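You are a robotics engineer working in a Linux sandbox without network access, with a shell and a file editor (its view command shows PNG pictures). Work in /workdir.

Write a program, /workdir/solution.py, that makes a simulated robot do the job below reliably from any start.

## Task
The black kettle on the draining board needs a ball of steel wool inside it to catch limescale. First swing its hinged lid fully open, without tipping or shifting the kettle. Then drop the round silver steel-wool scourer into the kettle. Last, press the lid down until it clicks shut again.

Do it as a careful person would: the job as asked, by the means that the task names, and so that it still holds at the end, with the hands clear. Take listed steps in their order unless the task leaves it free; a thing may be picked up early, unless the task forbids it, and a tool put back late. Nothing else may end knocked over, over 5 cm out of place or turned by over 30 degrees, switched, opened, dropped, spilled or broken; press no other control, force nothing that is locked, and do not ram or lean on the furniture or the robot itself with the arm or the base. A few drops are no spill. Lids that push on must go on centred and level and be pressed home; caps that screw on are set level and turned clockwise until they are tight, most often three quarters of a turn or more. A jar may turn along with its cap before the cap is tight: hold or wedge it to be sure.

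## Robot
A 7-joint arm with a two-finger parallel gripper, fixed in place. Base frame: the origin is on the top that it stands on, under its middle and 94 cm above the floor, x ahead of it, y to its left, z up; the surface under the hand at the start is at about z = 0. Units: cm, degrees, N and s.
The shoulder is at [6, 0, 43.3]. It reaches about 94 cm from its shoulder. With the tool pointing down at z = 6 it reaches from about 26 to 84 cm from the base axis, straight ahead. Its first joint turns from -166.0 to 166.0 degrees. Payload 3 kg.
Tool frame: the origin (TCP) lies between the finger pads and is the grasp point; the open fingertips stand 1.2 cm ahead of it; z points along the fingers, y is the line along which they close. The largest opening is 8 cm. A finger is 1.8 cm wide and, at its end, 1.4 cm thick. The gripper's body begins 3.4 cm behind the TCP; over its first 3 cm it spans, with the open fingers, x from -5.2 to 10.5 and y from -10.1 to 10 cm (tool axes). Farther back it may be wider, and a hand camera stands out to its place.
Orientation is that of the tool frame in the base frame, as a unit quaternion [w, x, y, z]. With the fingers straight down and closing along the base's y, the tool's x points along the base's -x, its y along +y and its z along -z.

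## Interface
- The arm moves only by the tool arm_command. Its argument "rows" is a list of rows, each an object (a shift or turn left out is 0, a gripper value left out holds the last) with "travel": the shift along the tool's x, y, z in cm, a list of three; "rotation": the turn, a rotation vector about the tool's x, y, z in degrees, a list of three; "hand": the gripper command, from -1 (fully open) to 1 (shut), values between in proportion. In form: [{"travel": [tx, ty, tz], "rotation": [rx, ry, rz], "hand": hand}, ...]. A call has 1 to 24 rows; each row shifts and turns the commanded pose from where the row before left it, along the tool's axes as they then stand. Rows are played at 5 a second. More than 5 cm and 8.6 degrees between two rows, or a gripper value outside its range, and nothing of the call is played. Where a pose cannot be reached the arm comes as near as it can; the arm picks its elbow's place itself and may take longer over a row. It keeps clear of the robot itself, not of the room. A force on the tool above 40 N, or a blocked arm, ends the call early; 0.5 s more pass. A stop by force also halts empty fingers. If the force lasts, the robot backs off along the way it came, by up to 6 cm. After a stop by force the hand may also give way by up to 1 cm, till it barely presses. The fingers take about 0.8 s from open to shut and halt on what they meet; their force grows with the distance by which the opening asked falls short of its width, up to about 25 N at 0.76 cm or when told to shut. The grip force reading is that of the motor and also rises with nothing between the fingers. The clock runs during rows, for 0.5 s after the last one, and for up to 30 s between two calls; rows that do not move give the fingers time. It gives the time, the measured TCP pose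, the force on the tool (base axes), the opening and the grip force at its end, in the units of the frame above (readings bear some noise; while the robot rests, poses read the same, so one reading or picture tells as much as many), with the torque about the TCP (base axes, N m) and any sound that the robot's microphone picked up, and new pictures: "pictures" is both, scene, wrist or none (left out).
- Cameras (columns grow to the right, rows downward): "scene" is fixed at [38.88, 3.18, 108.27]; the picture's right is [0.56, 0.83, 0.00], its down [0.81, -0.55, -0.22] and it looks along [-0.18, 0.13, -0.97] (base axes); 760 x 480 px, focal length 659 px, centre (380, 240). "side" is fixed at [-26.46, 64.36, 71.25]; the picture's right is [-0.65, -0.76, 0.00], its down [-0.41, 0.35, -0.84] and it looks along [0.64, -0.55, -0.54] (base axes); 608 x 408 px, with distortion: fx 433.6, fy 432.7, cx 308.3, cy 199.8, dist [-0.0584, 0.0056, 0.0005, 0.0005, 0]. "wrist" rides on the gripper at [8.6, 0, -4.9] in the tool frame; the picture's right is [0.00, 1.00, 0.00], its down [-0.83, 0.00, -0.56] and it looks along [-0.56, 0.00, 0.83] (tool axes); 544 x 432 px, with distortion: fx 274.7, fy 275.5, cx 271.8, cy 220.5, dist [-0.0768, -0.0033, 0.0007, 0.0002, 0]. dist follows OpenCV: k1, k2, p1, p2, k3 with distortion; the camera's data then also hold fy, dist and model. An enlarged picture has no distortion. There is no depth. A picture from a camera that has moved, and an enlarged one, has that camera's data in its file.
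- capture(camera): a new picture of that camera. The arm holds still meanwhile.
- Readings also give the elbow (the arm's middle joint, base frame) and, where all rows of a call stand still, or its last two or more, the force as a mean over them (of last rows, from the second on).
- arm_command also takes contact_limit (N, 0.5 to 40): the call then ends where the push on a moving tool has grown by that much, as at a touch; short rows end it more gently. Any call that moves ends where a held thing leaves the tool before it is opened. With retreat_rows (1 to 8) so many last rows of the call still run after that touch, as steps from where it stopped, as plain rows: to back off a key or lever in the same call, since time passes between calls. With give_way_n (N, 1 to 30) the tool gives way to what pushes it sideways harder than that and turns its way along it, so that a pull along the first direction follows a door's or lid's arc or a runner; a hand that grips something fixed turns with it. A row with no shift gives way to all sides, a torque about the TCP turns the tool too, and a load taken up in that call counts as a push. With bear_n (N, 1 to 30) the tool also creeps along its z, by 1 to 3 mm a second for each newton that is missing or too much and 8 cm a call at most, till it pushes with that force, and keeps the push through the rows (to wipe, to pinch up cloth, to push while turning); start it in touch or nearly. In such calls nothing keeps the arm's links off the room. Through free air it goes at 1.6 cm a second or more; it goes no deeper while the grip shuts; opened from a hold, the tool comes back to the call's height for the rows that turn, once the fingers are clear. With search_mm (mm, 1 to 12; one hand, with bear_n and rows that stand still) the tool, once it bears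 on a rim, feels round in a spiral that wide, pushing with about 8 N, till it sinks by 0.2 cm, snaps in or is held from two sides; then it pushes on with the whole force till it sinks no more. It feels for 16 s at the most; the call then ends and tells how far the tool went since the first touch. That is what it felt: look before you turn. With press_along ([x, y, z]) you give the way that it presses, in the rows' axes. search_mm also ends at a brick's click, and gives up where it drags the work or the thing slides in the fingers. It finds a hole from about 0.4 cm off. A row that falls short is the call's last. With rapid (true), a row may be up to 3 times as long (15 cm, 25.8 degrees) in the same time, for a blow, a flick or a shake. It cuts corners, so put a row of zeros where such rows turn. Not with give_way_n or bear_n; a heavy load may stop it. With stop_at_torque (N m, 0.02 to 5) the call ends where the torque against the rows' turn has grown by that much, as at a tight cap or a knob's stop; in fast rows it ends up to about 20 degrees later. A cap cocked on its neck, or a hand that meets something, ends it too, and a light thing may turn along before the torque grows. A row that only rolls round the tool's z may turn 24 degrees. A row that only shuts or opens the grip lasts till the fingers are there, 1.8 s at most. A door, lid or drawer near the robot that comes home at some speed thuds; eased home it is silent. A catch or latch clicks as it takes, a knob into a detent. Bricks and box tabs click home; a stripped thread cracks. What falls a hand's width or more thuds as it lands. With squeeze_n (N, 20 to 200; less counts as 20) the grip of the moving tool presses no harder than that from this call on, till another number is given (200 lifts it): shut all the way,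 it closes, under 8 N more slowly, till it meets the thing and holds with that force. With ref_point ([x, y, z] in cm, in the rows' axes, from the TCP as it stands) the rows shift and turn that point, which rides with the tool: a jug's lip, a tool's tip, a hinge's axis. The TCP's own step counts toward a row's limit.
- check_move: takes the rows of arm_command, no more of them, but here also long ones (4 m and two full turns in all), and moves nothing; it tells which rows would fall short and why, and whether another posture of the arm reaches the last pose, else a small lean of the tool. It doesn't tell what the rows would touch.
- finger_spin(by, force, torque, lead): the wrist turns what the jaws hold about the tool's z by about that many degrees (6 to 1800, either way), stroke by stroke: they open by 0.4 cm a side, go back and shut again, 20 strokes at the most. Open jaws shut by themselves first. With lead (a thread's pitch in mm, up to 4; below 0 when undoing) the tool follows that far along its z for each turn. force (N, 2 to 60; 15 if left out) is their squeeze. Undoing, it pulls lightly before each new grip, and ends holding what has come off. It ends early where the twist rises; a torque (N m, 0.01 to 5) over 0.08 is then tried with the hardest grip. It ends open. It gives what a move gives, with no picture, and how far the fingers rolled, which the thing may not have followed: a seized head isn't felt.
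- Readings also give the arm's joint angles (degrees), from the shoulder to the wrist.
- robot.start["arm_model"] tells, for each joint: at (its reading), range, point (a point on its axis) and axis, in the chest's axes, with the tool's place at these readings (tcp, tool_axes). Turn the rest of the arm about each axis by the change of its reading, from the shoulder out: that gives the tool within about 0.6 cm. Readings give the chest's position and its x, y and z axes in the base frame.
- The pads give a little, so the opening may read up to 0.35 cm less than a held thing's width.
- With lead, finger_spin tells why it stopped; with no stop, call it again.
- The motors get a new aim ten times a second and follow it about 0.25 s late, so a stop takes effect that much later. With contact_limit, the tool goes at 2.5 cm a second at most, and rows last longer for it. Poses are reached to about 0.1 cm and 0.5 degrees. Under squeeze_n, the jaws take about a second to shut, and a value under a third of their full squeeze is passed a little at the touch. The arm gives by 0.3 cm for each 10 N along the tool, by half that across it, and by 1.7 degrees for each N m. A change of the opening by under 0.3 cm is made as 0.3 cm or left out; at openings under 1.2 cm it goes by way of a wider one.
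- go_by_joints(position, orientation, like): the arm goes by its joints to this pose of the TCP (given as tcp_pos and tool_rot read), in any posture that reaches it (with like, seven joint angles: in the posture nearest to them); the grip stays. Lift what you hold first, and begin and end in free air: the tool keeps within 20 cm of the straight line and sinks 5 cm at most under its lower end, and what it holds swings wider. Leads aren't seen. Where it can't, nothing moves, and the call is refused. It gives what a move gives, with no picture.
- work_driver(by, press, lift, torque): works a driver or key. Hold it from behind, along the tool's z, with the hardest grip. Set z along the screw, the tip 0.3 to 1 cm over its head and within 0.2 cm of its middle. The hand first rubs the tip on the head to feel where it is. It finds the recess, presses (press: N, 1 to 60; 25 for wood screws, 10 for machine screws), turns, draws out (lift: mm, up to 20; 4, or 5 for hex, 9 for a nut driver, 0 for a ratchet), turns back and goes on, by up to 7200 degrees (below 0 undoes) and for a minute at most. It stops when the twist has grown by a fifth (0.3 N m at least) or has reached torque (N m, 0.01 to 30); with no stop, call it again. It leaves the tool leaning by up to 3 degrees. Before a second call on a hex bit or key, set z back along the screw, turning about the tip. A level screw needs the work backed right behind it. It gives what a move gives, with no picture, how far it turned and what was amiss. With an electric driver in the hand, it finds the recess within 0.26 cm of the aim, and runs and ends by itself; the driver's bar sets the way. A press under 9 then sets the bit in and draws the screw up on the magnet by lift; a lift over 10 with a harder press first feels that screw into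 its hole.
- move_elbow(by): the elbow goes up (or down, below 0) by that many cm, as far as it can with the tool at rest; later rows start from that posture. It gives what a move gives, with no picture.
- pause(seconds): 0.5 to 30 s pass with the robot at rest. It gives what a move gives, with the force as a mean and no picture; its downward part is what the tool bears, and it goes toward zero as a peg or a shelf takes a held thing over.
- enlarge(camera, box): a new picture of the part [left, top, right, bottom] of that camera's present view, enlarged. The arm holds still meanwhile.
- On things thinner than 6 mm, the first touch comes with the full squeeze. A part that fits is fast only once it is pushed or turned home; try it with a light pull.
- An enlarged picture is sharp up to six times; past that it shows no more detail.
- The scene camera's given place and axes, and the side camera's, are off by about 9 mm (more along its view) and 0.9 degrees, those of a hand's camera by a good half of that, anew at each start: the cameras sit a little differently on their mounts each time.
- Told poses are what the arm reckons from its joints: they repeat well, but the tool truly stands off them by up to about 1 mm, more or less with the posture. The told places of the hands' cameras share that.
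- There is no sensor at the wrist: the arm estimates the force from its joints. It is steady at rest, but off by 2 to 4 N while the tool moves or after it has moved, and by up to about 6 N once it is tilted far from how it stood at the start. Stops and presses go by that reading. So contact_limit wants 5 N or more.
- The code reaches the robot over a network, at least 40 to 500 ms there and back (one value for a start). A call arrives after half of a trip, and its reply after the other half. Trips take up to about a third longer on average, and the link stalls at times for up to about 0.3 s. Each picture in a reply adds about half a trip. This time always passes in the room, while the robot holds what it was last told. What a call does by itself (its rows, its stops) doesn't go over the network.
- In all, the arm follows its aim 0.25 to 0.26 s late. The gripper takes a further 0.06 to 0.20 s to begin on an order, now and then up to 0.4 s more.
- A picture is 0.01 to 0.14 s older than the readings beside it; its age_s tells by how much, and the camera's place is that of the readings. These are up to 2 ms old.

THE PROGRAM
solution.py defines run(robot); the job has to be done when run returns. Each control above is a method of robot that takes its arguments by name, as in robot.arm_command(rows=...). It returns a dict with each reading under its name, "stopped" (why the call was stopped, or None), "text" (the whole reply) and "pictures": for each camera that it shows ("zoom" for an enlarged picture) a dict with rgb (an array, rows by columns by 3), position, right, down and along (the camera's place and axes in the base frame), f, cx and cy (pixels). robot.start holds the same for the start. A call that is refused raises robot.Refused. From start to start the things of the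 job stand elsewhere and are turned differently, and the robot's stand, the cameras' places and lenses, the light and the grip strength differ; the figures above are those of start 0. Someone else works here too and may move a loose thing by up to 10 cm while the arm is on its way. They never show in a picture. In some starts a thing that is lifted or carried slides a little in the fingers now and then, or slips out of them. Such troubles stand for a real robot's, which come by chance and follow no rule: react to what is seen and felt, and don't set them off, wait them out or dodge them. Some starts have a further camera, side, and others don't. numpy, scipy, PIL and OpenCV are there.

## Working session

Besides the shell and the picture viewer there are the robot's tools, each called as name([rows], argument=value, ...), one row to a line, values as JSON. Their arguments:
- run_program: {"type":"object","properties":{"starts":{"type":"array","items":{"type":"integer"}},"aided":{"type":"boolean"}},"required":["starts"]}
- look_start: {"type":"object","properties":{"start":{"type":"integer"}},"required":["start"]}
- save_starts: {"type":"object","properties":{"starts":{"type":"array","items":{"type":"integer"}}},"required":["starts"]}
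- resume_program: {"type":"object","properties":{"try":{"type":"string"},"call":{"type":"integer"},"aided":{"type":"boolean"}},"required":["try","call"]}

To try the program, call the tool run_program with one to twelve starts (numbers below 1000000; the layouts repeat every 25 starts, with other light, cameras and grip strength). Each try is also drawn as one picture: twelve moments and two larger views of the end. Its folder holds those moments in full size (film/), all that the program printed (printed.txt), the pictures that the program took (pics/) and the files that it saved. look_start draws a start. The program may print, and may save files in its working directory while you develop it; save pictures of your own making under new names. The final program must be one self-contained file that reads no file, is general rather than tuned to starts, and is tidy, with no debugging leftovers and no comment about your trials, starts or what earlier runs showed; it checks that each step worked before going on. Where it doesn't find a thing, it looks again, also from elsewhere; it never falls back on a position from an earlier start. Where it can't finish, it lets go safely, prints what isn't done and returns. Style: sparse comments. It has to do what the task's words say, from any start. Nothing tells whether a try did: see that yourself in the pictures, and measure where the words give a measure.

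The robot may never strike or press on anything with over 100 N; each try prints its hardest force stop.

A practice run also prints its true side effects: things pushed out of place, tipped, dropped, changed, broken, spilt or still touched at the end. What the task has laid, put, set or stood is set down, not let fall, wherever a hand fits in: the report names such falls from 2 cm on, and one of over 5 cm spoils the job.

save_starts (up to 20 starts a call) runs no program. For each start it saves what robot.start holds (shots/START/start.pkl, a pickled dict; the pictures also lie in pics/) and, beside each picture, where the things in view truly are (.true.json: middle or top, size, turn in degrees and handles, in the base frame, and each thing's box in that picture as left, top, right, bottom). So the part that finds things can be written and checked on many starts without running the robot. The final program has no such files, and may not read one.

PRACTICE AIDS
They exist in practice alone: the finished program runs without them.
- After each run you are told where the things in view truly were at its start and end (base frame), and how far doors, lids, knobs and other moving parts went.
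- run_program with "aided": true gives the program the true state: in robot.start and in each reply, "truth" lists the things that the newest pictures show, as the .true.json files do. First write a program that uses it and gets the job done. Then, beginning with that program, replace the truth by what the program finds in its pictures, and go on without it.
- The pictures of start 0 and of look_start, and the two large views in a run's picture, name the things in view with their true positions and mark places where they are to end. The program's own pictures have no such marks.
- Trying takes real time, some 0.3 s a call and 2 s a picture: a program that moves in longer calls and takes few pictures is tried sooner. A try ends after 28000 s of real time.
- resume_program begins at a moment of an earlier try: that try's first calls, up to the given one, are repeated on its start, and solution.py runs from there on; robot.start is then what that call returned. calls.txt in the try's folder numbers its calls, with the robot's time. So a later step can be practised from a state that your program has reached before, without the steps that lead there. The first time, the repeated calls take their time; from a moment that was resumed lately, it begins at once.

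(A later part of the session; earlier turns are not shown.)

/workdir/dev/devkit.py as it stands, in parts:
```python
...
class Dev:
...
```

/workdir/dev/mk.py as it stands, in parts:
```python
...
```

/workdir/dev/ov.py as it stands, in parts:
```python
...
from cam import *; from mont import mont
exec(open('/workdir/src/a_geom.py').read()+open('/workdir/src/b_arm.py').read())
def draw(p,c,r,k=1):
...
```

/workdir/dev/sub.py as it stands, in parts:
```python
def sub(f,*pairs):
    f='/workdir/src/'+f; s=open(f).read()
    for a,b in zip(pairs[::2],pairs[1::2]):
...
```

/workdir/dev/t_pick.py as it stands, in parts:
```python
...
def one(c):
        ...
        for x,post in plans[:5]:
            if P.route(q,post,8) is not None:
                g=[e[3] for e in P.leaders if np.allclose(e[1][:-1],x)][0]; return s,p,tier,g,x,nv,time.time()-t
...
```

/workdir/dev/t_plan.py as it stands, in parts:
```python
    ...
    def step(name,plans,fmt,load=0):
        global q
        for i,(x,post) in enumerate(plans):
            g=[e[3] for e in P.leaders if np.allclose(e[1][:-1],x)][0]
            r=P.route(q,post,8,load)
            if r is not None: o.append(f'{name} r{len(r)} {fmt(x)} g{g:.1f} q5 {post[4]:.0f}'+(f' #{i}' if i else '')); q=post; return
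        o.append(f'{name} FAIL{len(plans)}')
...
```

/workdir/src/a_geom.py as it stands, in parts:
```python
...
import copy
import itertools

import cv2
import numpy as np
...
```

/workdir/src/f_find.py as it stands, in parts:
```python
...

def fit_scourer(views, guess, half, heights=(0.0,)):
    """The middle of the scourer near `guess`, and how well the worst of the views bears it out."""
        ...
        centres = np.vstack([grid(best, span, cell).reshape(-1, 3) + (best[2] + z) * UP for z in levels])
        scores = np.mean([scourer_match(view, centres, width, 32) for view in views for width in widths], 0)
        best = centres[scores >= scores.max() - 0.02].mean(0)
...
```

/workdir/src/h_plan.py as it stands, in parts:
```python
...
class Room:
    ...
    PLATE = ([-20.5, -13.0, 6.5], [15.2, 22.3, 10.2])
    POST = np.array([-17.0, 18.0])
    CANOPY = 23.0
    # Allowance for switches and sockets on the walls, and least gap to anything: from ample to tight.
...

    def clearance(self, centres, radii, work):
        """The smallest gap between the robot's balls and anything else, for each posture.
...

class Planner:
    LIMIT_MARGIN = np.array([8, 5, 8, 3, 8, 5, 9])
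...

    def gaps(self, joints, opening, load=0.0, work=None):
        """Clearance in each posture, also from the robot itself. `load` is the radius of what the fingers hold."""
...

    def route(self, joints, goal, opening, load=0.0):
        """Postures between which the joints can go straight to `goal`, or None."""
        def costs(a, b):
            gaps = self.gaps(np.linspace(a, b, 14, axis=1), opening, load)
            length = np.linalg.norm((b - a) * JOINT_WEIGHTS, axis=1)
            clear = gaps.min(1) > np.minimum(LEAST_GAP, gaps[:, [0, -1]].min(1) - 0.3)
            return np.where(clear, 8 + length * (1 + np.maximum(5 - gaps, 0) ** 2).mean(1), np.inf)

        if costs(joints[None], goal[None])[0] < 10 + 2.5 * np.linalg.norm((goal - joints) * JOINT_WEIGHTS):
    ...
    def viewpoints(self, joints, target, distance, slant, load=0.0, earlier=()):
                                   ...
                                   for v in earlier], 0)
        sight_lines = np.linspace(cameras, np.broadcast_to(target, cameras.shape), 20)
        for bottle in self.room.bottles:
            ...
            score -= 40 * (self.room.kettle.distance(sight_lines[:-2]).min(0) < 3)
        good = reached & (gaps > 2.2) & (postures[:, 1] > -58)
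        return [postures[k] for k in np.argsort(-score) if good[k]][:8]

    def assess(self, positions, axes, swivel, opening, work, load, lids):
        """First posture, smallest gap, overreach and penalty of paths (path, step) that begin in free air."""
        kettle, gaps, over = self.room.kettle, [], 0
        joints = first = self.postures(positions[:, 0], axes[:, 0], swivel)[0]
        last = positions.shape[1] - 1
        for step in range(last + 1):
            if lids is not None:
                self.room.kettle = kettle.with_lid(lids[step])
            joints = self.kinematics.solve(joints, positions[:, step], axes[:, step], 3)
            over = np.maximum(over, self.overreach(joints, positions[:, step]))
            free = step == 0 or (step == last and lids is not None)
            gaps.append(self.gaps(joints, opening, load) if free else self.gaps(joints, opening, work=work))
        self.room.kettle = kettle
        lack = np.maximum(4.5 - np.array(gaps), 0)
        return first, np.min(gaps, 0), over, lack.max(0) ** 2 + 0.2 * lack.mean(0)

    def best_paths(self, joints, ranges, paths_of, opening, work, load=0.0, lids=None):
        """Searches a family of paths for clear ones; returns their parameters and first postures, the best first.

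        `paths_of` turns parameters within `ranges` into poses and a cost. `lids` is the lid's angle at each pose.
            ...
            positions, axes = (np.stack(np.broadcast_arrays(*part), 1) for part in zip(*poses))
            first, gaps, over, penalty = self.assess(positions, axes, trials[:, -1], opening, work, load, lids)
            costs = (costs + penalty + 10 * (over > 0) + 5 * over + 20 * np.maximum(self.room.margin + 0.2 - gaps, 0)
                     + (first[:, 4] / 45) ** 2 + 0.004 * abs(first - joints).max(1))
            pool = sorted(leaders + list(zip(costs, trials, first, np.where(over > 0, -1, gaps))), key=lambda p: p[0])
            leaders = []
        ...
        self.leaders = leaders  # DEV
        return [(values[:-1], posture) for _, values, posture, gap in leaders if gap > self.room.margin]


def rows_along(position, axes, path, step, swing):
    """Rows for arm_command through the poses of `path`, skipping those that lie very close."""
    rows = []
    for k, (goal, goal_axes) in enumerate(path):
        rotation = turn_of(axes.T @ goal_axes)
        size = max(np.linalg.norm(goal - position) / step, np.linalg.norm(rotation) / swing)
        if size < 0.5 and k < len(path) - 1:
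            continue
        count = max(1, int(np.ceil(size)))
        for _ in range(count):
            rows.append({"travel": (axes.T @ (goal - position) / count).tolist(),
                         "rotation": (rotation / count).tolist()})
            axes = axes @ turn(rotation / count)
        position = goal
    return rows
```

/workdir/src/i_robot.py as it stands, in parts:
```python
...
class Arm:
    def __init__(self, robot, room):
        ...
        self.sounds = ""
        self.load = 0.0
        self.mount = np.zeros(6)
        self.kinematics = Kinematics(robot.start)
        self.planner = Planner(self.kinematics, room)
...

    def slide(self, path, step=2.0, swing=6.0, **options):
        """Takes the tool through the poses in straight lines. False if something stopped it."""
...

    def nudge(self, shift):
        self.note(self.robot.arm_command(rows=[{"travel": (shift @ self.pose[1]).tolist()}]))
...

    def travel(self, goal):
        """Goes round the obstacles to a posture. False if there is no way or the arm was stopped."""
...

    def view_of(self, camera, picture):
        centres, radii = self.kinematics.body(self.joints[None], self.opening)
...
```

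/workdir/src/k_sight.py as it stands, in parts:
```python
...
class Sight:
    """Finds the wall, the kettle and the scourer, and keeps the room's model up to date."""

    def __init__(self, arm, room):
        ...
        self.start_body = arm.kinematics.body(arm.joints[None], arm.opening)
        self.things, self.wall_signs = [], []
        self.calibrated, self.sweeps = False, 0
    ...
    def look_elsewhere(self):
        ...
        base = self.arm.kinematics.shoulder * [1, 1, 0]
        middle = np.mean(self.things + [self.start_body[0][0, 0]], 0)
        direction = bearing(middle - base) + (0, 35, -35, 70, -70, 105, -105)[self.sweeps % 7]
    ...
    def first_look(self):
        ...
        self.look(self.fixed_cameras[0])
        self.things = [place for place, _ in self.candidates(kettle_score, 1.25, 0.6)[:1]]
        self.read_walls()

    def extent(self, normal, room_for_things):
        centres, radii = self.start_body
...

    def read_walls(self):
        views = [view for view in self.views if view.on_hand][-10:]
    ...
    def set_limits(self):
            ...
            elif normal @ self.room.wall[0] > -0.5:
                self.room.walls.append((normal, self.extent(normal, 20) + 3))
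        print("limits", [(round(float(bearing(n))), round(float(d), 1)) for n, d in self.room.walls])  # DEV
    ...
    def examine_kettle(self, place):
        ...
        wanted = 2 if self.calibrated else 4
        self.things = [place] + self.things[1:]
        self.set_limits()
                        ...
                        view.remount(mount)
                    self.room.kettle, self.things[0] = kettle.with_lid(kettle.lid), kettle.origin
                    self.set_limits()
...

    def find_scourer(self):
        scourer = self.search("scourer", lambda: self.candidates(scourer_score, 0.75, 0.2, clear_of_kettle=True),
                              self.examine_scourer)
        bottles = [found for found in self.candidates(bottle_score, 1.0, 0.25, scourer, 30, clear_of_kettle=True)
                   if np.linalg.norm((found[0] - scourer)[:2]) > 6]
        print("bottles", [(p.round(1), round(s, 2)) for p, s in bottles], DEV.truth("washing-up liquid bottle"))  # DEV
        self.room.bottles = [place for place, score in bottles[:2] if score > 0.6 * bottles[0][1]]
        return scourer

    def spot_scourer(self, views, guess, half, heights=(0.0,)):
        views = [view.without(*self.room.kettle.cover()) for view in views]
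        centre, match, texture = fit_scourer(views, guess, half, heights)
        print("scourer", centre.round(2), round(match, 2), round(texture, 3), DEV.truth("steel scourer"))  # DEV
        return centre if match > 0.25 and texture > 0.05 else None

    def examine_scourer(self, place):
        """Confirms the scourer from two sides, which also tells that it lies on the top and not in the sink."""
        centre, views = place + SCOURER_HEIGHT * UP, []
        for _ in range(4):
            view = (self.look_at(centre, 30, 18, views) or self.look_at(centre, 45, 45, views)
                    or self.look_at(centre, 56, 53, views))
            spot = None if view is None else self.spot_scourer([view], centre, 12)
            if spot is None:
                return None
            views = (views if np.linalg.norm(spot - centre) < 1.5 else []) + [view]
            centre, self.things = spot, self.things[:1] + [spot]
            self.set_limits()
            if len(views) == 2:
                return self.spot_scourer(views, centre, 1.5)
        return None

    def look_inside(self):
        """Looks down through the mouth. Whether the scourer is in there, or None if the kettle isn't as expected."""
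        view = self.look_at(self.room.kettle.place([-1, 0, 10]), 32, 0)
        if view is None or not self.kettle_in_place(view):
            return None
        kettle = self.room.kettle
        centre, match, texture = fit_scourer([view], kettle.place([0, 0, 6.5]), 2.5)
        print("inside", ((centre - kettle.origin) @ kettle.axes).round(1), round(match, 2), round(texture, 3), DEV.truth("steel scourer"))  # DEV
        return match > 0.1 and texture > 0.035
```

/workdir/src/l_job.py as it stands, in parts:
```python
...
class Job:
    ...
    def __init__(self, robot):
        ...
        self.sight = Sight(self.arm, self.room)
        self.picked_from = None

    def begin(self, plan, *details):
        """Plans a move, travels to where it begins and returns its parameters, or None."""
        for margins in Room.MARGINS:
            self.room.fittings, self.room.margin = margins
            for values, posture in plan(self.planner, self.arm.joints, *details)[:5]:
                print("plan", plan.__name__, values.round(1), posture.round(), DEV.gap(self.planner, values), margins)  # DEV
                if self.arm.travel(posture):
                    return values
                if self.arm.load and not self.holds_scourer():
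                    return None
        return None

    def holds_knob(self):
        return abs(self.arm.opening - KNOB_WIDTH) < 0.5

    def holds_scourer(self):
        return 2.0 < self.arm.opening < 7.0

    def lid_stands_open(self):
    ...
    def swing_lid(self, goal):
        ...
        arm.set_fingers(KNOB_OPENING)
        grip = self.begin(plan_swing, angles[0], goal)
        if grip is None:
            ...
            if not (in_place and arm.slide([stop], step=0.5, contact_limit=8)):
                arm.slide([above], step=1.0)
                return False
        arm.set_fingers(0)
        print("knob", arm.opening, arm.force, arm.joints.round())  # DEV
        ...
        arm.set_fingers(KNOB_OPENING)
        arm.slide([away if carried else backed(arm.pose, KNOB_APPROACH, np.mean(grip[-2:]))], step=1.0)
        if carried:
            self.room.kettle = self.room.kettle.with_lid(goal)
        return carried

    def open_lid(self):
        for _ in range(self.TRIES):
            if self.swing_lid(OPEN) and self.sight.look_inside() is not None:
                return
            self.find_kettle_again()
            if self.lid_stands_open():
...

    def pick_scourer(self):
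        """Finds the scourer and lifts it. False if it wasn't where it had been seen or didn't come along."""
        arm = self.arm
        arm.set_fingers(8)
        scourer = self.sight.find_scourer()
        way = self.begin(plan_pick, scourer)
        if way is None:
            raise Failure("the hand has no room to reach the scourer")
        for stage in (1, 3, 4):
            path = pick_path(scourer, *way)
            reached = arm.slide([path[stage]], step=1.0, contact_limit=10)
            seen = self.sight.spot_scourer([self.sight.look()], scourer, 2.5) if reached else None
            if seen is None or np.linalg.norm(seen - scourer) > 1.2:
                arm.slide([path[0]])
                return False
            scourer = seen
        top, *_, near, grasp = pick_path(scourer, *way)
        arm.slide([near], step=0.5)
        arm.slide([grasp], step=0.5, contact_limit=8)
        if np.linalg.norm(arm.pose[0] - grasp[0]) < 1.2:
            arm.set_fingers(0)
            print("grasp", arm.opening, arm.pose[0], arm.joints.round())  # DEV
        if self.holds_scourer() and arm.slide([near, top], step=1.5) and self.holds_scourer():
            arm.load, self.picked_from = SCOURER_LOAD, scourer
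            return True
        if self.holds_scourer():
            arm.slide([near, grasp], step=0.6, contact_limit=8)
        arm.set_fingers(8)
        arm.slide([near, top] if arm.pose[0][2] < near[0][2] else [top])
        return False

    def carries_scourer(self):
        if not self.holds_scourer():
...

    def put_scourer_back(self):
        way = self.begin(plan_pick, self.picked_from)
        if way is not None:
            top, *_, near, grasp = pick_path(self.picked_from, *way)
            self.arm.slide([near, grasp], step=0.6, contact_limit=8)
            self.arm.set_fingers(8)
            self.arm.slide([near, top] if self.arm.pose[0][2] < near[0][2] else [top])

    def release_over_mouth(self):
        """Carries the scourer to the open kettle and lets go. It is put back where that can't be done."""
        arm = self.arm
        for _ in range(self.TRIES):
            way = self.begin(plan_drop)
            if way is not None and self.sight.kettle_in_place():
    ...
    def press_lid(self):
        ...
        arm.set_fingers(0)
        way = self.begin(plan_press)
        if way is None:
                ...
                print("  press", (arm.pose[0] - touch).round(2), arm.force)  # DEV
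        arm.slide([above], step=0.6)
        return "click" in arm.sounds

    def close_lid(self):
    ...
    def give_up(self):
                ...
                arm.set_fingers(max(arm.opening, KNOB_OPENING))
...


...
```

```bash
cd /workdir; cp -r src /tmp/src_bak_013; cd dev; cat > e6.py <<'EOF'
from sub import *
f='h_plan.py'
sub(f, between(f,'    def clearance(self','class Planner'), '''    def clearances(self, centres, radii, work):
        """The gap between the robot's balls and each other thing, for an array of postures.

        `work` is what the fingers are about to touch: "lid", "scourer" or None.
        """
        fittings = self.fittings * np.minimum(np.interp(centres[..., 2] + radii, [24, 29], [0, 1]),
                                              np.interp(centres[..., 2] - radii, [42, 50], [1, 0.3]))
        gaps = [box_distance(centres, *self.PLATE), pillar_distance(centres, self.POST, 2.7, 200)]
        gaps += [distance - centres @ normal - fittings for normal, distance in self.walls]
        gaps += [pillar_distance(centres, bottle, BOTTLE_RADIUS, BOTTLE_HEIGHT) for bottle in self.bottles]
        if work is None:
            gaps.append(centres[..., 2] - self.CANOPY)
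            if self.kettle and self.kettle.lid > AJAR:
                gaps.append(pillar_distance(centres, self.kettle.place(HINGE), 12, 30.5))
        else:
            fingers = np.arange(len(radii)) < FINGERS
            # The kettle is known closely, so a gap to it counts double.
            to_kettle = 2 * self.kettle.distance(centres) - radii + self.margin - 0.7
            gaps += [np.where(fingers, np.inf, centres[..., 2]), np.where(fingers & (work == "lid"), np.inf, to_kettle)]
        return [(gap - radii).min(1) for gap in gaps]

    def hides(self, sight_lines):
        """Whether something stands in each of the lines of sight (point, line)."""
        gaps = [box_distance(sight_lines, *self.PLATE) - 1, pillar_distance(sight_lines, self.BASE, 11, 50)]
        gaps += [pillar_distance(sight_lines, bottle, 7, BOTTLE_HEIGHT) for bottle in self.bottles]
        if self.kettle and self.kettle.distance(sight_lines[-1, 0]) > 1:
            gaps.append(self.kettle.distance(sight_lines) - 3)
        return np.min(gaps, 0)[:-2].min(0) < 0


''',
'''    POST = np.array([-17.0, 18.0])
''','''    POST, BASE = np.array([-17.0, 18.0]), np.array([4.0, 0.0])
''',
between(f,'    def gaps(self, joints','    def route('), '''    def all_gaps(self, joints, opening, load=0.0, work=None):
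        """The gaps to each thing and to the robot itself, along a new last axis. `load` is the radius of what is held."""
        centres, radii = self.kinematics.body(joints.reshape(-1, 7), opening)
        if load:
            centres[:, 0], radii[0] = centres[:, :FINGERS].mean(1), load
        hand = slice(FINGERS + len(HAND) + 3)
        own = pillar_distance(centres[:, hand], Room.BASE, 9.0, 36)
        for k in (-1, -2):
            own = np.minimum(own, np.linalg.norm(centres[:, hand] - centres[:, k, None], axis=-1) - radii[k] - 1.5)
        gaps = np.stack(self.room.clearances(centres, radii, work) + [(own - radii[hand]).min(1)], -1)
        return gaps.reshape(joints.shape[:-1] + (-1,))

    def gaps(self, joints, opening, load=0.0, work=None):
        return self.all_gaps(joints, opening, load, work).min(-1)

''',
'''            gaps = self.gaps(np.linspace(a, b, 14, axis=1), opening, load)
''','''            gaps = self.all_gaps(np.linspace(a, b, 14, axis=1), opening, load)
''',
'''            clear = gaps.min(1) > np.minimum(LEAST_GAP, gaps[:, [0, -1]].min(1) - 0.3)
            return np.where(clear, 8 + length * (1 + np.maximum(5 - gaps, 0) ** 2).mean(1), np.inf)
''','''            clear = (gaps.min(1) > np.minimum(LEAST_GAP, gaps[:, [0, -1]].min(1) - 0.3)).all(1)
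            return np.where(clear, 8 + length * (1 + np.maximum(5 - gaps.min(2), 0) ** 2).mean(1), np.inf)
''',
between(f,'        sight_lines = np.linspace(cameras','        good = reached'), '''        score -= 40 * self.room.hides(np.linspace(cameras, np.broadcast_to(target, cameras.shape), 20))
''',
between(f,'    def assess(','    def best_paths'), '''    def assess(self, positions, axes, swivel, opening, work, load, lids):
        """Postures, smallest gap, overreach and penalty of paths (path, step) that begin in free air."""
        kettle, last = self.room.kettle, positions.shape[1] - 1
        joints = self.postures(positions[:, 0], axes[:, 0], swivel)[0]
        postures, gaps, over = [], [], 0
        for step in range(last + 1):
            if lids is not None:
                self.room.kettle = kettle.with_lid(lids[step])
            joints = self.kinematics.solve(joints, positions[:, step], axes[:, step], 3)
            postures.append(joints)
            over = np.maximum(over, self.overreach(joints, positions[:, step]))
            free = step == 0 or (step == last and lids is not None)
            gaps.append(self.gaps(joints, opening, load) if free else self.gaps(joints, opening, work=work))
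        self.room.kettle = kettle
        lack, strain = np.maximum(4.5 - np.array(gaps), 0), abs(np.diff(postures, axis=0)).max((0, 2))
        penalty = lack.max(0) ** 2 + 0.2 * lack.mean(0) + (np.maximum(strain - 18, 0) / 10) ** 2
        return np.stack(postures, 1), np.min(gaps, 0), np.maximum(over, 0.1 * (strain - 45)), penalty

''',
'returns their parameters and first postures, the best first.','returns their parameters and postures, the best first.',
'''            first, gaps, over, penalty = self.assess(''','''            postures, gaps, over, penalty = self.assess(''',
'''+ (first[:, 4] / 45) ** 2 + 0.004 * abs(first - joints).max(1))''','''+ (postures[:, 0, 4] / 45) ** 2 + 0.004 * abs(postures[:, 0] - joints).max(1))''',
'zip(costs, trials, first, np.where','zip(costs, trials, postures, np.where',
'[(values[:-1], posture) for _, values, posture, gap in leaders','[(values[:-1], postures) for _, values, postures, gap in leaders',
open('/workdir/src/'+f).read().split('def rows_along')[1], '''(position, axes, path, step, swing):
    """Rows for arm_command through the poses of `path`, skipping those that lie very close, and where each ends."""
    rows, ends = [], []
    for k, (goal, goal_axes) in enumerate(path):
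        shift, rotation = goal - position, turn_of(axes.T @ goal_axes)
        size = max(np.linalg.norm(shift) / step, np.linalg.norm(rotation) / swing)
        if size < 0.5 and k < len(path) - 1:
            continue
        count = max(1, int(np.ceil(size)))
        for _ in range(count):
            rows.append({"travel": (axes.T @ shift / count).tolist(), "rotation": (rotation / count).tolist()})
            position, axes = position + shift / count, axes @ turn(rotation / count)
            ends.append((position, axes))
    return rows, ends
''')
f='i_robot.py'
sub(f, between(f,'    def slide(','    def nudge'), '''    def is_at(self, position, axes):
        return np.linalg.norm(self.pose[0] - position) < 1.0 and np.linalg.norm(turn_of(axes.T @ self.pose[1])) < 4

    def slide(self, path, step=2.0, swing=6.0, **options):
        """Takes the tool through the poses in straight lines. False if it was stopped or fell short."""
        rows, ends = rows_along(*self.pose, path, step, swing)
        for k in range(0, len(rows), 24):
            if not (self.note(self.robot.arm_command(rows=rows[k:k + 24], **options)) and self.is_at(*ends[k:k + 24][-1])):
                print("  SLIDE FAILED", self.pose[0] - ends[k:k + 24][-1][0], self.joints.round(), [k for k in self.reading if "reach" in k])  # DEV
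                return False
        return True

    def rise(self):
        position, axes = self.pose
        return position[2] > 29 or self.slide([(position + (31 - position[2]) * UP, axes)], step=0.5, contact_limit=10)

''',
between(f,'    def travel(','    def view_of'), '''    def hop(self, posture):
        """Moves the joints straight to a posture. False if the arm didn't get there."""
        position, axes = (v[0] for v in self.kinematics.forward(posture[None])[:2])
        orientation = np.roll(Rotation.from_matrix(axes).as_quat(), 1)
        try:
            reply = self.robot.go_by_joints(position=position.tolist(), orientation=orientation.tolist(),
                                            like=posture.tolist())
        except self.robot.Refused:
            print("  REFUSED", posture.round(), sys.exc_info()[1])  # DEV
            return False
        if abs(np.array(reply["joint angles"]) - posture).max() > 3: print("  HOP OFF", reply["joint angles"], posture.round())  # DEV
        return self.note(reply) and abs(self.joints - posture).max() < 8

    def travel(self, goal):
        """Goes round the obstacles to a posture. False if there is no way or the arm didn't get there."""
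        stops = self.planner.route(self.joints, goal, self.opening, self.load)
        if stops is None:
            print("  NO ROUTE", self.joints.round(), goal.round())  # DEV
            return False
        for stop in stops:
            count = int(abs(stop - self.joints)[:6].max() // 60) + 1
            if not all(self.hop(posture) for posture in np.linspace(self.joints, stop, count + 1)[1:]):
                return False
        return True

    def descend(self, pose, posture):
        """Takes the tool straight to a pose, with the joints ending near `posture`, and keeps the way for climbing back."""
        (position, axes), joints = self.pose, self.joints
        shares = np.linspace(0, 1, int(abs(posture - joints).max() // 14) + 2)[1:, None]
        for step in self.kinematics.solve(joints + shares * (posture - joints), position + shares * (pose[0] - position),
                                          axes @ turn(shares * turn_of(axes.T @ pose[1])), 4):
            self.trail.append(self.joints)
            if not self.hop(step):
                return False
        return True

    def climb(self):
        while self.trail:
            self.hop(self.trail.pop())
        if not self.rise():
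            raise Failure("the hand could not be lifted")

''',
'''        self.load = 0.0
''','''        self.load = 0.0
        self.trail = []
''')
EOF
python3 e6.py; sed -i 's/for i,(x,post) in enumerate(plans):/for i,(x,posts) in enumerate(plans):\n            post=posts[0]/; s/q5 {post\[4\]:.0f}/q5 {post[4]:.0f} d{abs(np.diff(posts,axis=0)).max():.0f}/' t_plan.py; sed -i 's/P.route(q,post,8)/P.route(q,post[0],8)/' t_pick.py; export OMP_NUM_THREADS=1 OPENBLAS_NUM_THREADS=1; (python3 t_plan.py 0 1 2 3 4 5 6 7 8 9 10 11 > /tmp/p1 &  python3 t_plan.py 13 14 15 16 17 18 19 20 21 22 23 24 >/tmp/p2; wait); cat /tmp/p1 /tmp/p2 | sed -E 's/ +/ /g'
```

```text
0 open r1 [ 0 -5 -53 1 1] g3.4 q5 -12 d18 | top [-0. -0. 45.] | pick r1 [43 -2 0 0 32 -1 -3 -3 -3] g5.1 q5 5 d12 | drop r2 [-18 -19 -6 23] g3.5 q5 6 d14 | press r1 [120 -1 0] g7.5 q5 -6 d19 t9.1
1 open r1 [180 6 82 0 1] g2.3 q5 18 d18 | top [-1. -1. 45.] | pick r1 [129 -2 -1 0 33 0 1 3 0] g5.3 q5 2 d11 | drop r1 [ 3 -18 2 23] g3.5 q5 -8 d11 | press r1 [-165 0 0] g5.7 q5 -6 d16 t8.3
2 open r1 [ 0 -1 -55 0 1] g3.4 q5 4 d17 | top [-2. -1. 43.] | pick r2 [78 -2 0 0 32 -4 2 -1 -7] g4.8 q5 6 d15 | drop r1 [ 17 -21 -7 23] g3.5 q5 -8 d13 | press r1 [-70 -1 0] g7.5 q5 7 d15 t9.4
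3 open r1 [ 0 6 -86 1 0] g2.1 q5 -2 d14 | top [ 0. -1. 44.] | pick r1 [65 0 0 0 31 2 1 -2 0] g4.9 q5 7 d16 | drop r1 [ 2 -20 -9 23] g3.5 q5 -12 d23 | press r1 [-55 0 0] g7.5 q5 4 d16 t8.8
4 open r2 [ 0 -3 -51 1 1] g3.4 q5 4 d18 | top [-2. 1. 45.] | pick r1 [-115 -2 -1 0 32 -1 3 1 1] g5.3 q5 0 d13 | drop r2 [ 14 -19 5 22] g3.5 q5 3 d13 | press r1 [-178 -1 0] g7.5 q5 -8 d14 t9.7
5 open r3 [179 -6 81 1 0] g2.3 q5 72 d16 | top [-1. -1. 45.] | pick r2 [-97 -18 1 0 34 -1 0 -4 -2] g2.7 q5 -5 d14 | drop r3 [147 -16 9 26] g3.5 q5 7 d6 | press r1 [-46 0 0] g6.2 q5 8 d17 t10.0
6 open r1 [ 0 6 -68 0 1] g2.7 q5 -13 d18 | top [-2. 1. 48.] | pick r3 [78 1 6 0 35 -7 3 -1 -5] g1.9 q5 -12 d20 | drop r3 [ 0 -20 -15 24] g3.4 q5 -38 d11 | press r1 [-44 1 1] g7.0 q5 -4 d19 t12.9
7 open r2 [179 -5 54 0 1] g3.4 q5 4 d19 | top [-0. -1. 45.] | pick r2 [40 0 0 0 31 1 0 -1 3] g4.4 q5 5 d18 | drop r2 [-180 2 0 27] g3.4 q5 9 d4 | press r1 [-46 -3 -1] g4.3 q5 6 d10 t10.3
8 open r1 [201 4 62 0 1] g2.0 q5 -17 d18 | top [-0. -1. 43.] | pick r2 [132 0 1 0 33 -2 0 0 0] g5.3 q5 -1 d13 | drop r2 [-13 -21 -4 23] g3.5 q5 6 d9 | press r1 [176 0 0] g6.8 q5 -1 d18 t9.5
9 open r1 [180 -7 56 0 1] g3.3 q5 3 d17 | top [-1. -1. 43.] | pick r3 [-43 -21 6 -1 31 -7 -4 24 -20] g1.3 q5 -61 d23 | drop r3 [-180 0 -8 27] g3.4 q5 -18 d8 | press r1 [62 -4 -1] g4.8 q5 -11 d19 t17.5
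10 open r2 [172 -25 65 0 1] g2.3 q5 41 d21 | top [-1. -1. 44.] | pick r3 [-8 0 0 0 30 0 1 0 -1] g4.5 q5 8 d15 | drop r3 [144 -13 10 26] g3.1 q5 -2 d8 | press r2 [-45 -5 0] g4.2 q5 3 d19 t10.5
11 open r2 [ 0 -3 -52 0 1] g3.4 q5 14 d18 | top [-2. -1. 44.] | pick r1 [149 1 0 0 30 0 1 3 1] g4.4 q5 -8 d10 | drop r2 [ 4 -19 5 23] g3.5 q5 1 d19 | press r1 [64 0 0] g7.5 q5 -6 d18 t9.5
13 open FAIL0 | top [-1. 0. 44.] | pick r1 [-90 -14 -1 0 34 3 0 -2 3] g3.4 q5 2 d15 | drop r2 [155 6 21 28] g3.0 q5 -26 d5 | press r2 [ 0 -14 -1] g3.3 q5 -7 d18 t15.7
14 open r2 [190 0 57 0 1] g2.8 q5 -19 d19 | top [-0. -0. 45.] | pick r1 [88 0 0 0 31 -1 1 -2 -1] g4.9 q5 -4 d8 | drop r1 [179 2 -4 26] g3.4 q5 4 d8 | press r1 [-49 0 0] g6.6 q5 -0 d17 t8.8
15 open r1 [ 8 14 -58 0 1] g2.9 q5 -17 d16 | top [-1. -1. 43.] | pick r3 [-48 -3 4 0 34 -3 3 -2 15] g4.0 q5 -32 d21 | drop r5 [ 11 -21 24 24] g3.3 q5 38 d11 | press r1 [-58 2 -2] g7.5 q5 -2 d19 t10.8
16 open r2 [ 0 15 -68 1 1] g2.7 q5 17 d17 | top [-2. 0. 43.] | pick r2 [-124 -9 -4 0 33 -6 2 4 3] g4.3 q5 -7 d13 | drop r1 [ 5 -21 -19 24] g3.4 q5 5 d10 | press r1 [45 8 1] g5.5 q5 2 d19 t10.2
17 open r2 [ -1 -6 -84 0 1] g2.2 q5 12 d17 | top [-1. -1. 45.] | pick r1 [152 -12 -1 0 31 0 -2 4 4] g3.6 q5 3 d9 | drop r1 [-12 -20 -7 23] g3.5 q5 -5 d22 | press r1 [-24 0 0] g7.5 q5 8 d17 t9.3
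18 open r1 [180 -5 54 0 1] g3.4 q5 -9 d19 | top [-1. -1. 45.] | pick r1 [82 0 0 0 32 0 -1 0 0] g5.3 q5 -2 d8 | drop r2 [169 -12 0 26] g3.5 q5 5 d5 | press r1 [-29 0 0] g6.4 q5 -0 d10 t9.6
19 open FAIL0 | top [-3. -1. 42.] | pick r1 [-118 -2 0 0 31 -3 2 2 -3] g4.6 q5 -0 d13 | drop r1 [ 21 -24 0 23] g3.4 q5 -0 d10 | press r1 [-53 -2 5] g4.6 q5 2 d19 t14.6
20 open r1 [180 12 72 1 1] g2.7 q5 4 d22 | top [-2. 0. 44.] | pick r1 [-25 3 4 0 33 -4 0 2 5] g3.7 q5 15 d9 | drop r2 [ 3 -19 2 23] g3.5 q5 -8 d8 | press r1 [-100 0 0] g7.5 q5 -1 d14 t9.6
21 open r3 [ -6 14 -54 0 1] g2.2 q5 43 d20 | top [-2. -1. 45.] | pick r3 [36 15 -1 0 34 -1 5 1 -1] g4.2 q5 3 d18 | drop r1 [138 -28 5 25] g3.4 q5 -10 d8 | press r1 [-87 2 0] g6.5 q5 8 d19 t9.8
22 open r3 [180 1 91 0 0] g1.8 q5 24 d18 | top [-2. -1. 44.] | pick r1 [44 2 0 0 31 2 0 2 2] g4.8 q5 -6 d9 | drop r2 [180 8 -2 27] g2.5 q5 -13 d8 | press r2 [-90 -10 0] g3.3 q5 -3 d20 t10.8
23 open r1 [ 0 4 -65 1 1] g2.7 q5 5 d12 | top [-2. -0. 43.] | pick r1 [51 -1 0 0 31 1 1 1 -2] g4.7 q5 1 d8 | drop r2 [159 -28 -11 24] g3.5 q5 -21 d6 | press r1 [82 0 0] g7.5 q5 -0 d13 t9.0
24 open r1 [ 0 19 -69 1 1] g2.7 q5 -9 d17 | top [-1. -1. 43.] | pick r3 [-17 -1 0 0 30 0 0 0 1] g4.5 q5 3 d15 | drop r3 [180 2 -17 26] g3.2 q5 -19 d9 | press r1 [ 61 -11 -1] g4.4 q5 35 d20 t9.7
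```

```bash
cd /workdir/dev; grep -h "plan plan_swing" ../runs/012_start11[39]/log.txt ../runs/013_start122/log.txt ../runs/012_start105/log.txt| sed -E 's/ +/ /g';  export OMP_NUM_THREADS=1 OPENBLAS_NUM_THREADS=1; (FIT=1 python3 t_plan.py 13 19 9 > /tmp/p1 &  FIT=2 python3 t_plan.py 13 19 9 >/tmp/p2; wait); cat /tmp/p1 /tmp/p2 | sed -E 's/ +/ /g'
```

```text
plan plan_swing [174.6 -18. 86.5 0.9 0. ] [ 34. -22. 5. 171. 8. 13. -7.] 1.5 0.2
plan plan_swing [174.3 -16.6 84.7 0.9 1. ] [ 5. -45. 29. 166. 28. 63. -33.] 1.5 0.2
plan plan_swing [172.4 24.5 82.7 0.6 1. ] [ 19. -26. 36. 163. -6. 54. -51.] 1.4 0.2
plan plan_swing [172.6 13.7 83.4 0.7 0.4] [ 8. -40. 17. 165. 11. 62. -97.] 1.4 0.2
plan plan_swing [180.3 -8.1 91.1 0.5 0.6] [-113. -28. 33. 168. 28. 31. -16.] 1.8 (1.5, 1.2)
plan plan_swing [179.5 -14.5 84.7 0.4 0.4] [-141. -73. 55. 166. 51. 83. -41.] 2.2 (1.5, 1.2)
plan plan_swing [178.9 -3. 80.4 0.6 0.2] [-78. -79. 76. 157. 76. 84. -64.] 2.3 1.5
plan plan_swing [180. -8.3 81.5 0.9 0.6] [-66. -80. 58. 166. 57. 87. -64.] 2.4 1.5
13 open FAIL0 | top [-1. 0. 44.] | pick r2 [-90 -14 1 0 31 5 1 2 -2] g3.4 q5 -1 d13 | drop r2 [152 -1 22 28] g2.8 q5 -23 d5 | press r2 [ 0 -13 -1] g3.5 q5 0 d18 t16.4
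19 open FAIL0 | top [-3. -1. 42.] | pick r1 [-104 -1 0 0 31 -4 0 -2 -2] g5.3 q5 -2 d14 | drop r1 [-180 -27 0 24] g3.4 q5 -1 d9 | press r1 [89 6 -2] g4.4 q5 7 d19 t14.3
9 open r1 [ 0 7 -47 1 1] g3.5 q5 3 d18 | top [-1. -1. 43.] | pick r2 [-45 -17 1 -1 38 -8 -6 19 -5] g1.4 q5 -58 d22 | drop r4 [-180 -2 -10 28] g3.5 q5 -21 d8 | press r1 [62 -4 -1] g4.8 q5 -11 d19 t16.3
13 open r2 [175 -16 86 1 1] g1.0 q5 -12 d19 | top [-1. 1. 45.] | pick r1 [-91 -15 -1 0 33 4 1 -3 -7] g3.2 q5 2 d15 | drop r2 [151 -7 13 28] g2.9 q5 -19 d6 | press r2 [ 0 -8 0] g3.9 q5 -1 d17 t16.6
19 open r2 [173 13 79 0 1] g1.1 q5 19 d19 | top [-3. -1. 42.] | pick r1 [-125 0 0 0 32 0 1 2 0] g4.5 q5 -1 d15 | drop r1 [-174 -26 2 25] g3.4 q5 -1 d9 | press r1 [85 5 -3] g5.1 q5 6 d19 t15.3
9 open r1 [180 -8 52 1 1] g3.2 q5 1 d17 | top [-1. -1. 43.] | pick r2 [-40 -18 3 0 36 -6 -8 2 -6] g1.0 q5 -71 d18 | drop r2 [-168 0 -11 29] g3.5 q5 -17 d6 #4 | press r1 [76 -4 0] g4.9 q5 -9 d19 t40.4
```

```bash
cd /workdir/dev; cat > t_b.py <<'EOF'
from t_plan import *
for s in STARTS:
    T=TT[s]; n=heading(float(WALL[s][0])); a=np.cross(UP,n)
    g=lambda name:(np.round([T[name]['centre']@a if 0 else np.array(T[name]['centre'])@a, WALL[s][1]-np.array(T[name]['centre'])@n]).astype(int).tolist() if name in T else None)
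    print(s,WALL[s],'kettle',g('kettle'),'scourer',g('steel scourer'),'bottle',g('washing-up liquid bottle'),{k:g(k) for k in T if k not in('kettle','kettle lid','steel scourer','washing-up liquid bottle')})
EOF
python3 t_b.py
```

```text
0 (-45, 45) kettle [34, 29] scourer [50, 54] bottle [63, 46] {'washing-up liquid bottle flip lid': [60, 46], 'washing-up liquid bottle cap': [63, 46], 'kitchen light switch': [39, 2], 'tap lever': [86, 15], 'kettle switch': [43, 29]}
1 (0, 45) kettle [30, 22] scourer [45, 50] bottle None {'washing-up liquid bottle flip lid': [65, 41], 'washing-up liquid bottle cap': [68, 41]}
2 (-45, 45) kettle [42, 28] scourer [47, 50] bottle [63, 49] {'washing-up liquid bottle flip lid': [60, 48], 'washing-up liquid bottle cap': [63, 49], 'kitchen light switch': [39, 2], 'kettle switch': [32, 27]}
3 (-45, 45) kettle [36, 13] scourer [45, 53] bottle [63, 37] {'kitchen light switch': [39, 2], 'washing-up liquid bottle flip lid': [60, 37], 'washing-up liquid bottle cap': [63, 37], 'kettle switch': [28, 8]}
4 (-45, 45) kettle [41, 23] scourer [36, 58] bottle None {'washing-up liquid bottle flip lid': [52, 38], 'washing-up liquid bottle cap': [55, 39]}
5 (-45, 45) kettle [24, 16] scourer [31, 54] bottle None {'kitchen light switch': [39, 2], 'washing-up liquid bottle flip lid': [53, 28], 'washing-up liquid bottle cap': [56, 29]}
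6 (45, 45) kettle [-31, 18] scourer [4, 10] bottle [23, 22] {'kitchen light switch': [-1, 2], 'kettle switch': [-36, 27], 'washing-up liquid bottle flip lid': [20, 21], 'washing-up liquid bottle cap': [23, 22], 'tap lever': [46, 15], 'tap temperature swivel': [46, 12]}
7 (-45, 45) kettle [52, 16] scourer [43, 41] bottle [68, 29] {'kitchen light switch': [39, 2], 'washing-up liquid bottle flip lid': [65, 28], 'washing-up liquid bottle cap': [68, 29], 'tap lever': [86, 15], 'tap temperature swivel': [86, 12], 'kettle switch': [61, 20], 'tap spout': [92, 18]}
8 (0, 45) kettle [27, 26] scourer [41, 44] bottle None {'kitchen light switch': [39, 2], 'washing-up liquid bottle flip lid': [69, 28]}
9 (-45, 45) kettle [-23, 20] scourer [-1, 5] bottle [23, 23] {'kitchen light switch': [-1, 2], 'kettle switch': [-28, 29], 'washing-up liquid bottle flip lid': [20, 23], 'washing-up liquid bottle cap': [23, 23]}
10 (-45, 45) kettle [-15, 14] scourer [28, 19] bottle None {'kitchen light switch': [9, 2], 'washing-up liquid bottle flip lid': [36, 28], 'kettle switch': [-10, 23]}
11 (-45, 45) kettle [37, 23] scourer [52, 52] bottle None {'kitchen light switch': [39, 2]}
13 (0, 45) kettle [20, 12] scourer [30, 42] bottle [57, 29] {'kitchen light switch': [39, 2], 'washing-up liquid bottle flip lid': [54, 28], 'washing-up liquid bottle cap': [57, 29], 'kettle switch': [25, 21]}
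14 (-45, 45) kettle [29, 18] scourer [62, 53] bottle None {'kitchen light switch': [39, 2]}
15 (-45, 45) kettle [-23, 20] scourer [14, 10] bottle [26, 29] {'kitchen light switch': [9, 2], 'washing-up liquid bottle flip lid': [23, 28], 'washing-up liquid bottle cap': [26, 29]}
16 (0, 45) kettle [24, 19] scourer [38, 23] bottle [59, 29] {'kitchen light switch': [39, 2], 'washing-up liquid bottle flip lid': [56, 28], 'washing-up liquid bottle cap': [59, 29], 'kettle switch': [15, 16]}
17 (0, 40) kettle [34, 14] scourer [62, 29] bottle [68, 39] {'washing-up liquid bottle flip lid': [65, 39], 'washing-up liquid bottle cap': [68, 39], 'kitchen light switch': [44, 2], 'kettle switch': [25, 9], 'tap spout': [97, 18]}
18 (-45, 45) kettle [53, 18] scourer [63, 54] bottle [71, 29] {'washing-up liquid bottle flip lid': [68, 28], 'washing-up liquid bottle cap': [71, 29], 'kitchen light switch': [39, 2], 'kettle switch': [60, 25], 'tap lever': [86, 15], 'tap temperature swivel': [86, 12], 'tap spout': [92, 18]}
19 (0, 45) kettle [15, 15] scourer [35, 37] bottle [67, 29] {'kitchen light switch': [39, 2], 'kettle switch': [9, 23], 'washing-up liquid bottle flip lid': [64, 28], 'washing-up liquid bottle cap': [67, 29]}
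20 (0, 40) kettle [37, 28] scourer [52, 12] bottle [68, 18] {'kitchen light switch': [44, 2], 'washing-up liquid bottle flip lid': [65, 18], 'washing-up liquid bottle cap': [68, 18], 'kettle switch': [34, 37]}
21 (-90, 45) kettle [5, 15] scourer [28, 54] bottle None {'kitchen light switch': [29, 2]}
22 (-90, 45) kettle [8, 14] scourer [54, 49] bottle [53, 33] {'kitchen light switch': [29, 2], 'kettle switch': [17, 16], 'washing-up liquid bottle flip lid': [50, 32], 'washing-up liquid bottle cap': [53, 33], 'tap lever': [76, 15]}
23 (0, 40) kettle [42, 20] scourer [62, 39] bottle None {'kitchen light switch': [44, 2], 'washing-up liquid bottle flip lid': [65, 23], 'washing-up liquid bottle cap': [68, 23]}
24 (-45, 45) kettle [-21, 25] scourer [38, 36] bottle None {'kitchen light switch': [9, 2], 'kettle switch': [-24, 35]}
```

```bash
cd /workdir/dev; cat > e7.py <<'EOF'
from sub import *
f='k_sight.py'
sub(f,
'''    """Finds the wall, the kettle and the scourer, and keeps the room's model up to date."""
''','''    """Finds the wall and the things on the top, and keeps the room's model up to date."""
    SPACE_BESIDE = {"kettle": 20, "scourer": 20, "bottle": 8}
''',
'self.things, self.wall_signs = [], []','self.things, self.wall_signs = {}, []',
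'np.mean(self.things + [self.start_body[0][0, 0]], 0)','np.mean([*self.things.values(), self.start_body[0][0, 0]], 0)',
'self.things = [place for place, _ in self.candidates(kettle_score, 1.25, 0.6)[:1]]','self.things = {"kettle": place for place, _ in self.candidates(kettle_score, 1.25, 0.6)[:1]}',
between(f,'    def extent(','    def read_walls'), '''    def extent(self, normal, most_space=np.inf):
        """How far the room reaches at least in a direction, going by the arm's first posture and the things found."""
        centres, radii = self.start_body
        beside = [place @ normal + min(self.SPACE_BESIDE[name], most_space) for name, place in self.things.items()]
        return max(21.0, (centres[0] @ normal + radii).max(), *beside)

''',
'self.extent(normal, 20) + 3','self.extent(normal) + 3',
'self.things = [place] + self.things[1:]','self.things["kettle"] = place',
'self.room.kettle, self.things[0] = kettle','self.room.kettle, self.things["kettle"] = kettle',
between(f,'    def find_scourer(','    def look_inside'), '''    def find_scourer(self):
        scourer = self.search("scourer", lambda: self.candidates(scourer_score, 0.75, 0.2, clear_of_kettle=True),
                              self.examine_scourer)
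        self.find_bottle(scourer)
        return scourer

    def find_bottle(self, scourer):
        bottles = self.candidates(bottle_score, 1.0, 0.25, scourer, 36, clear_of_kettle=True)
        print("bottles", [(p.round(1), round(s, 2)) for p, s in bottles], DEV.truth("washing-up liquid bottle"))  # DEV
        if bottles and bottles[0][1] > 0.8:
            self.things["bottle"] = bottles[0][0]
            self.set_limits()
        apart = [(place, score) for place, score in bottles if np.linalg.norm((place - scourer)[:2]) > 6]
        self.room.bottles = [place for place, score in apart[:2] if score > 0.6 * apart[0][1]]

    def spot_scourer(self, views, guess, half):
        """The scourer's middle within `half` of a guess, or None."""
        views = [view.without(*self.room.kettle.cover()) for view in views]
        centre, match, texture = fit_scourer(views, guess, half)
        print("scourer", centre.round(2), round(match, 2), round(texture, 3), DEV.truth("steel scourer"))  # DEV
        return centre if match > 0.25 and texture > 0.05 else None

    def examine_scourer(self, place):
        """Confirms the scourer from two sides, which also tells that it lies on the top and not in the sink."""
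        centre, tried, showing = place + SCOURER_HEIGHT * UP, [], []
        for attempt in range(5):
            self.find_bottle(centre)
            view = (self.look_at(centre, 30, 18, tried) or self.look_at(centre, 45, 45, tried)
                    or self.look_at(centre, 56, 53, tried))
            if view is None:
                break
            tried.append(view)
            spot = self.spot_scourer([view], centre, 3)
            if spot is None:
                spot = self.spot_scourer([view], centre, 12)
            if spot is not None:
                showing = (showing if np.linalg.norm(spot - centre) < 1.5 else []) + [view]
                centre = self.things["scourer"] = spot
                self.set_limits()
                if len(showing) == 2:
                    return self.spot_scourer(showing, centre, 1.5)
            elif attempt and not showing:
                break
        return None

''')
sub('f_find.py', between('f_find.py','def fit_scourer','        scores = np.mean'), '''def fit_scourer(views, guess, half):
    """The middle of the scourer near `guess`, and how well the worst of the views bears it out."""
    best = np.array(guess, float)
    for span, cell, widths in ((half, 0.5, (0.25,)), (0.8, 0.1, (0.1, 0.18, 0.28))):
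        centres = grid(best, span, cell).reshape(-1, 3) + best[2] * UP
''')
f='l_job.py'
sub(f,
between(f,'    def begin(','    def holds_knob'), '''    def begin(self, plan, *details):
        """Plans a move and travels to where it begins. Returns its parameters and postures, or None twice.

        After a setback with a kind of move, the next best plan gets its turn.
        """
        for margins in Room.MARGINS:
            self.room.fittings, self.room.margin = margins
            plans = deque(plan(self.planner, self.arm.joints, *details)[:5])
            plans.rotate(-self.setbacks[plan])
            for values, postures in plans:
                print("plan", plan.__name__, values.round(1), postures[0].round(), DEV.gap(self.planner, values), margins)  # DEV
                if self.arm.travel(postures[0]):
                    return values, postures
                if self.arm.load and not self.holds_scourer():
                    return None, None
        return None, None

''',
'''        self.picked_from = None
''','''        self.setbacks = Counter()
        self.picked_from = None
''',
'grip = self.begin(plan_swing','grip, _ = self.begin(plan_swing',
'''                arm.slide([above], step=1.0)
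                return False
''','''                self.setbacks[plan_swing] += in_place
                arm.slide([above], step=1.0)
                return False
''',
'''        arm.slide([away if carried else backed(arm.pose, KNOB_APPROACH, np.mean(grip[-2:]))], step=1.0)
        if carried:
            self.room.kettle = self.room.kettle.with_lid(goal)
        return carried
''','''        if carried:
            arm.slide([away], step=1.0)
            self.room.kettle = self.room.kettle.with_lid(goal)
        else:
            self.setbacks[plan_swing] += 1
            arm.slide([backed(arm.pose, KNOB_APPROACH, np.mean(grip[-2:]))], step=1.0)
            arm.rise()
        return carried
''',
between(f,'    def pick_scourer(','    def carries_scourer'), '''    def pick_scourer(self):
        """Finds the scourer and lifts it. False if it wasn't where it had been seen or didn't come along."""
        arm = self.arm
        arm.set_fingers(8)
        scourer = self.sight.find_scourer()
        way, postures = self.begin(plan_pick, scourer)
        if way is None:
            raise Failure("the hand has no room to reach the scourer")
        for stage in range(1, len(postures) - 1):
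            reached = arm.descend(pick_path(scourer, *way)[stage], postures[stage])
            seen = self.sight.spot_scourer([self.sight.look()], scourer, 2.5) if reached else None
            if seen is None or np.linalg.norm(seen - scourer) > 1.2:
                self.setbacks[plan_pick] += not reached
                arm.climb()
                return False
            scourer = seen
        *_, near, grasp = pick_path(scourer, *way)
        arm.slide([near], step=0.5)
        arm.slide([grasp], step=0.5, contact_limit=8)
        if arm.is_at(*grasp):
            arm.set_fingers(0)
            print("grasp", arm.opening, arm.pose[0], arm.joints.round(), postures[-1].round())  # DEV
        if self.holds_scourer():
            arm.load, self.picked_from = SCOURER_LOAD, scourer
        else:
            self.setbacks[plan_pick] += 1
            arm.set_fingers(8)
        arm.slide([near], step=1.0)
        arm.climb()
        return self.carries_scourer()

''',
between(f,'    def put_scourer_back(','    def release_over'), '''    def put_scourer_back(self):
        arm = self.arm
        way, postures = self.begin(plan_pick, self.picked_from)
        if way is not None:
            *down, grasp = pick_path(self.picked_from, *way)
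            if all(arm.descend(pose, posture) for pose, posture in zip(down[1:], postures[1:])):
                arm.slide([grasp], step=0.5, contact_limit=8)
                arm.set_fingers(8)
                arm.slide([down[-1]], step=1.0)
            arm.climb()

''',
'way = self.begin(plan_drop)','way, _ = self.begin(plan_drop)',
'''                    arm.set_fingers(8)
                arm.slide([top], step=1.5)
''','''                    arm.set_fingers(8)
                else:
                    self.setbacks[plan_drop] += 1
                arm.slide([top], step=1.5)
''',
'way = self.begin(plan_press)','way, _ = self.begin(plan_press)',
'''        arm.slide([above], step=0.6)
        return''','''        arm.slide([above], step=0.6)
        self.setbacks[plan_press] += 1
        return''',
'''            position, axes = arm.pose
            arm.slide([(position + max(33 - position[2], 0) * UP, axes)], step=0.5, contact_limit=10)
''','''            arm.climb()
''')
sub('a_geom.py','import itertools\n','import itertools\nfrom collections import Counter, deque\n')
EOF
python3 e7.py; python3 mk.py
```

```text
(no output)
```

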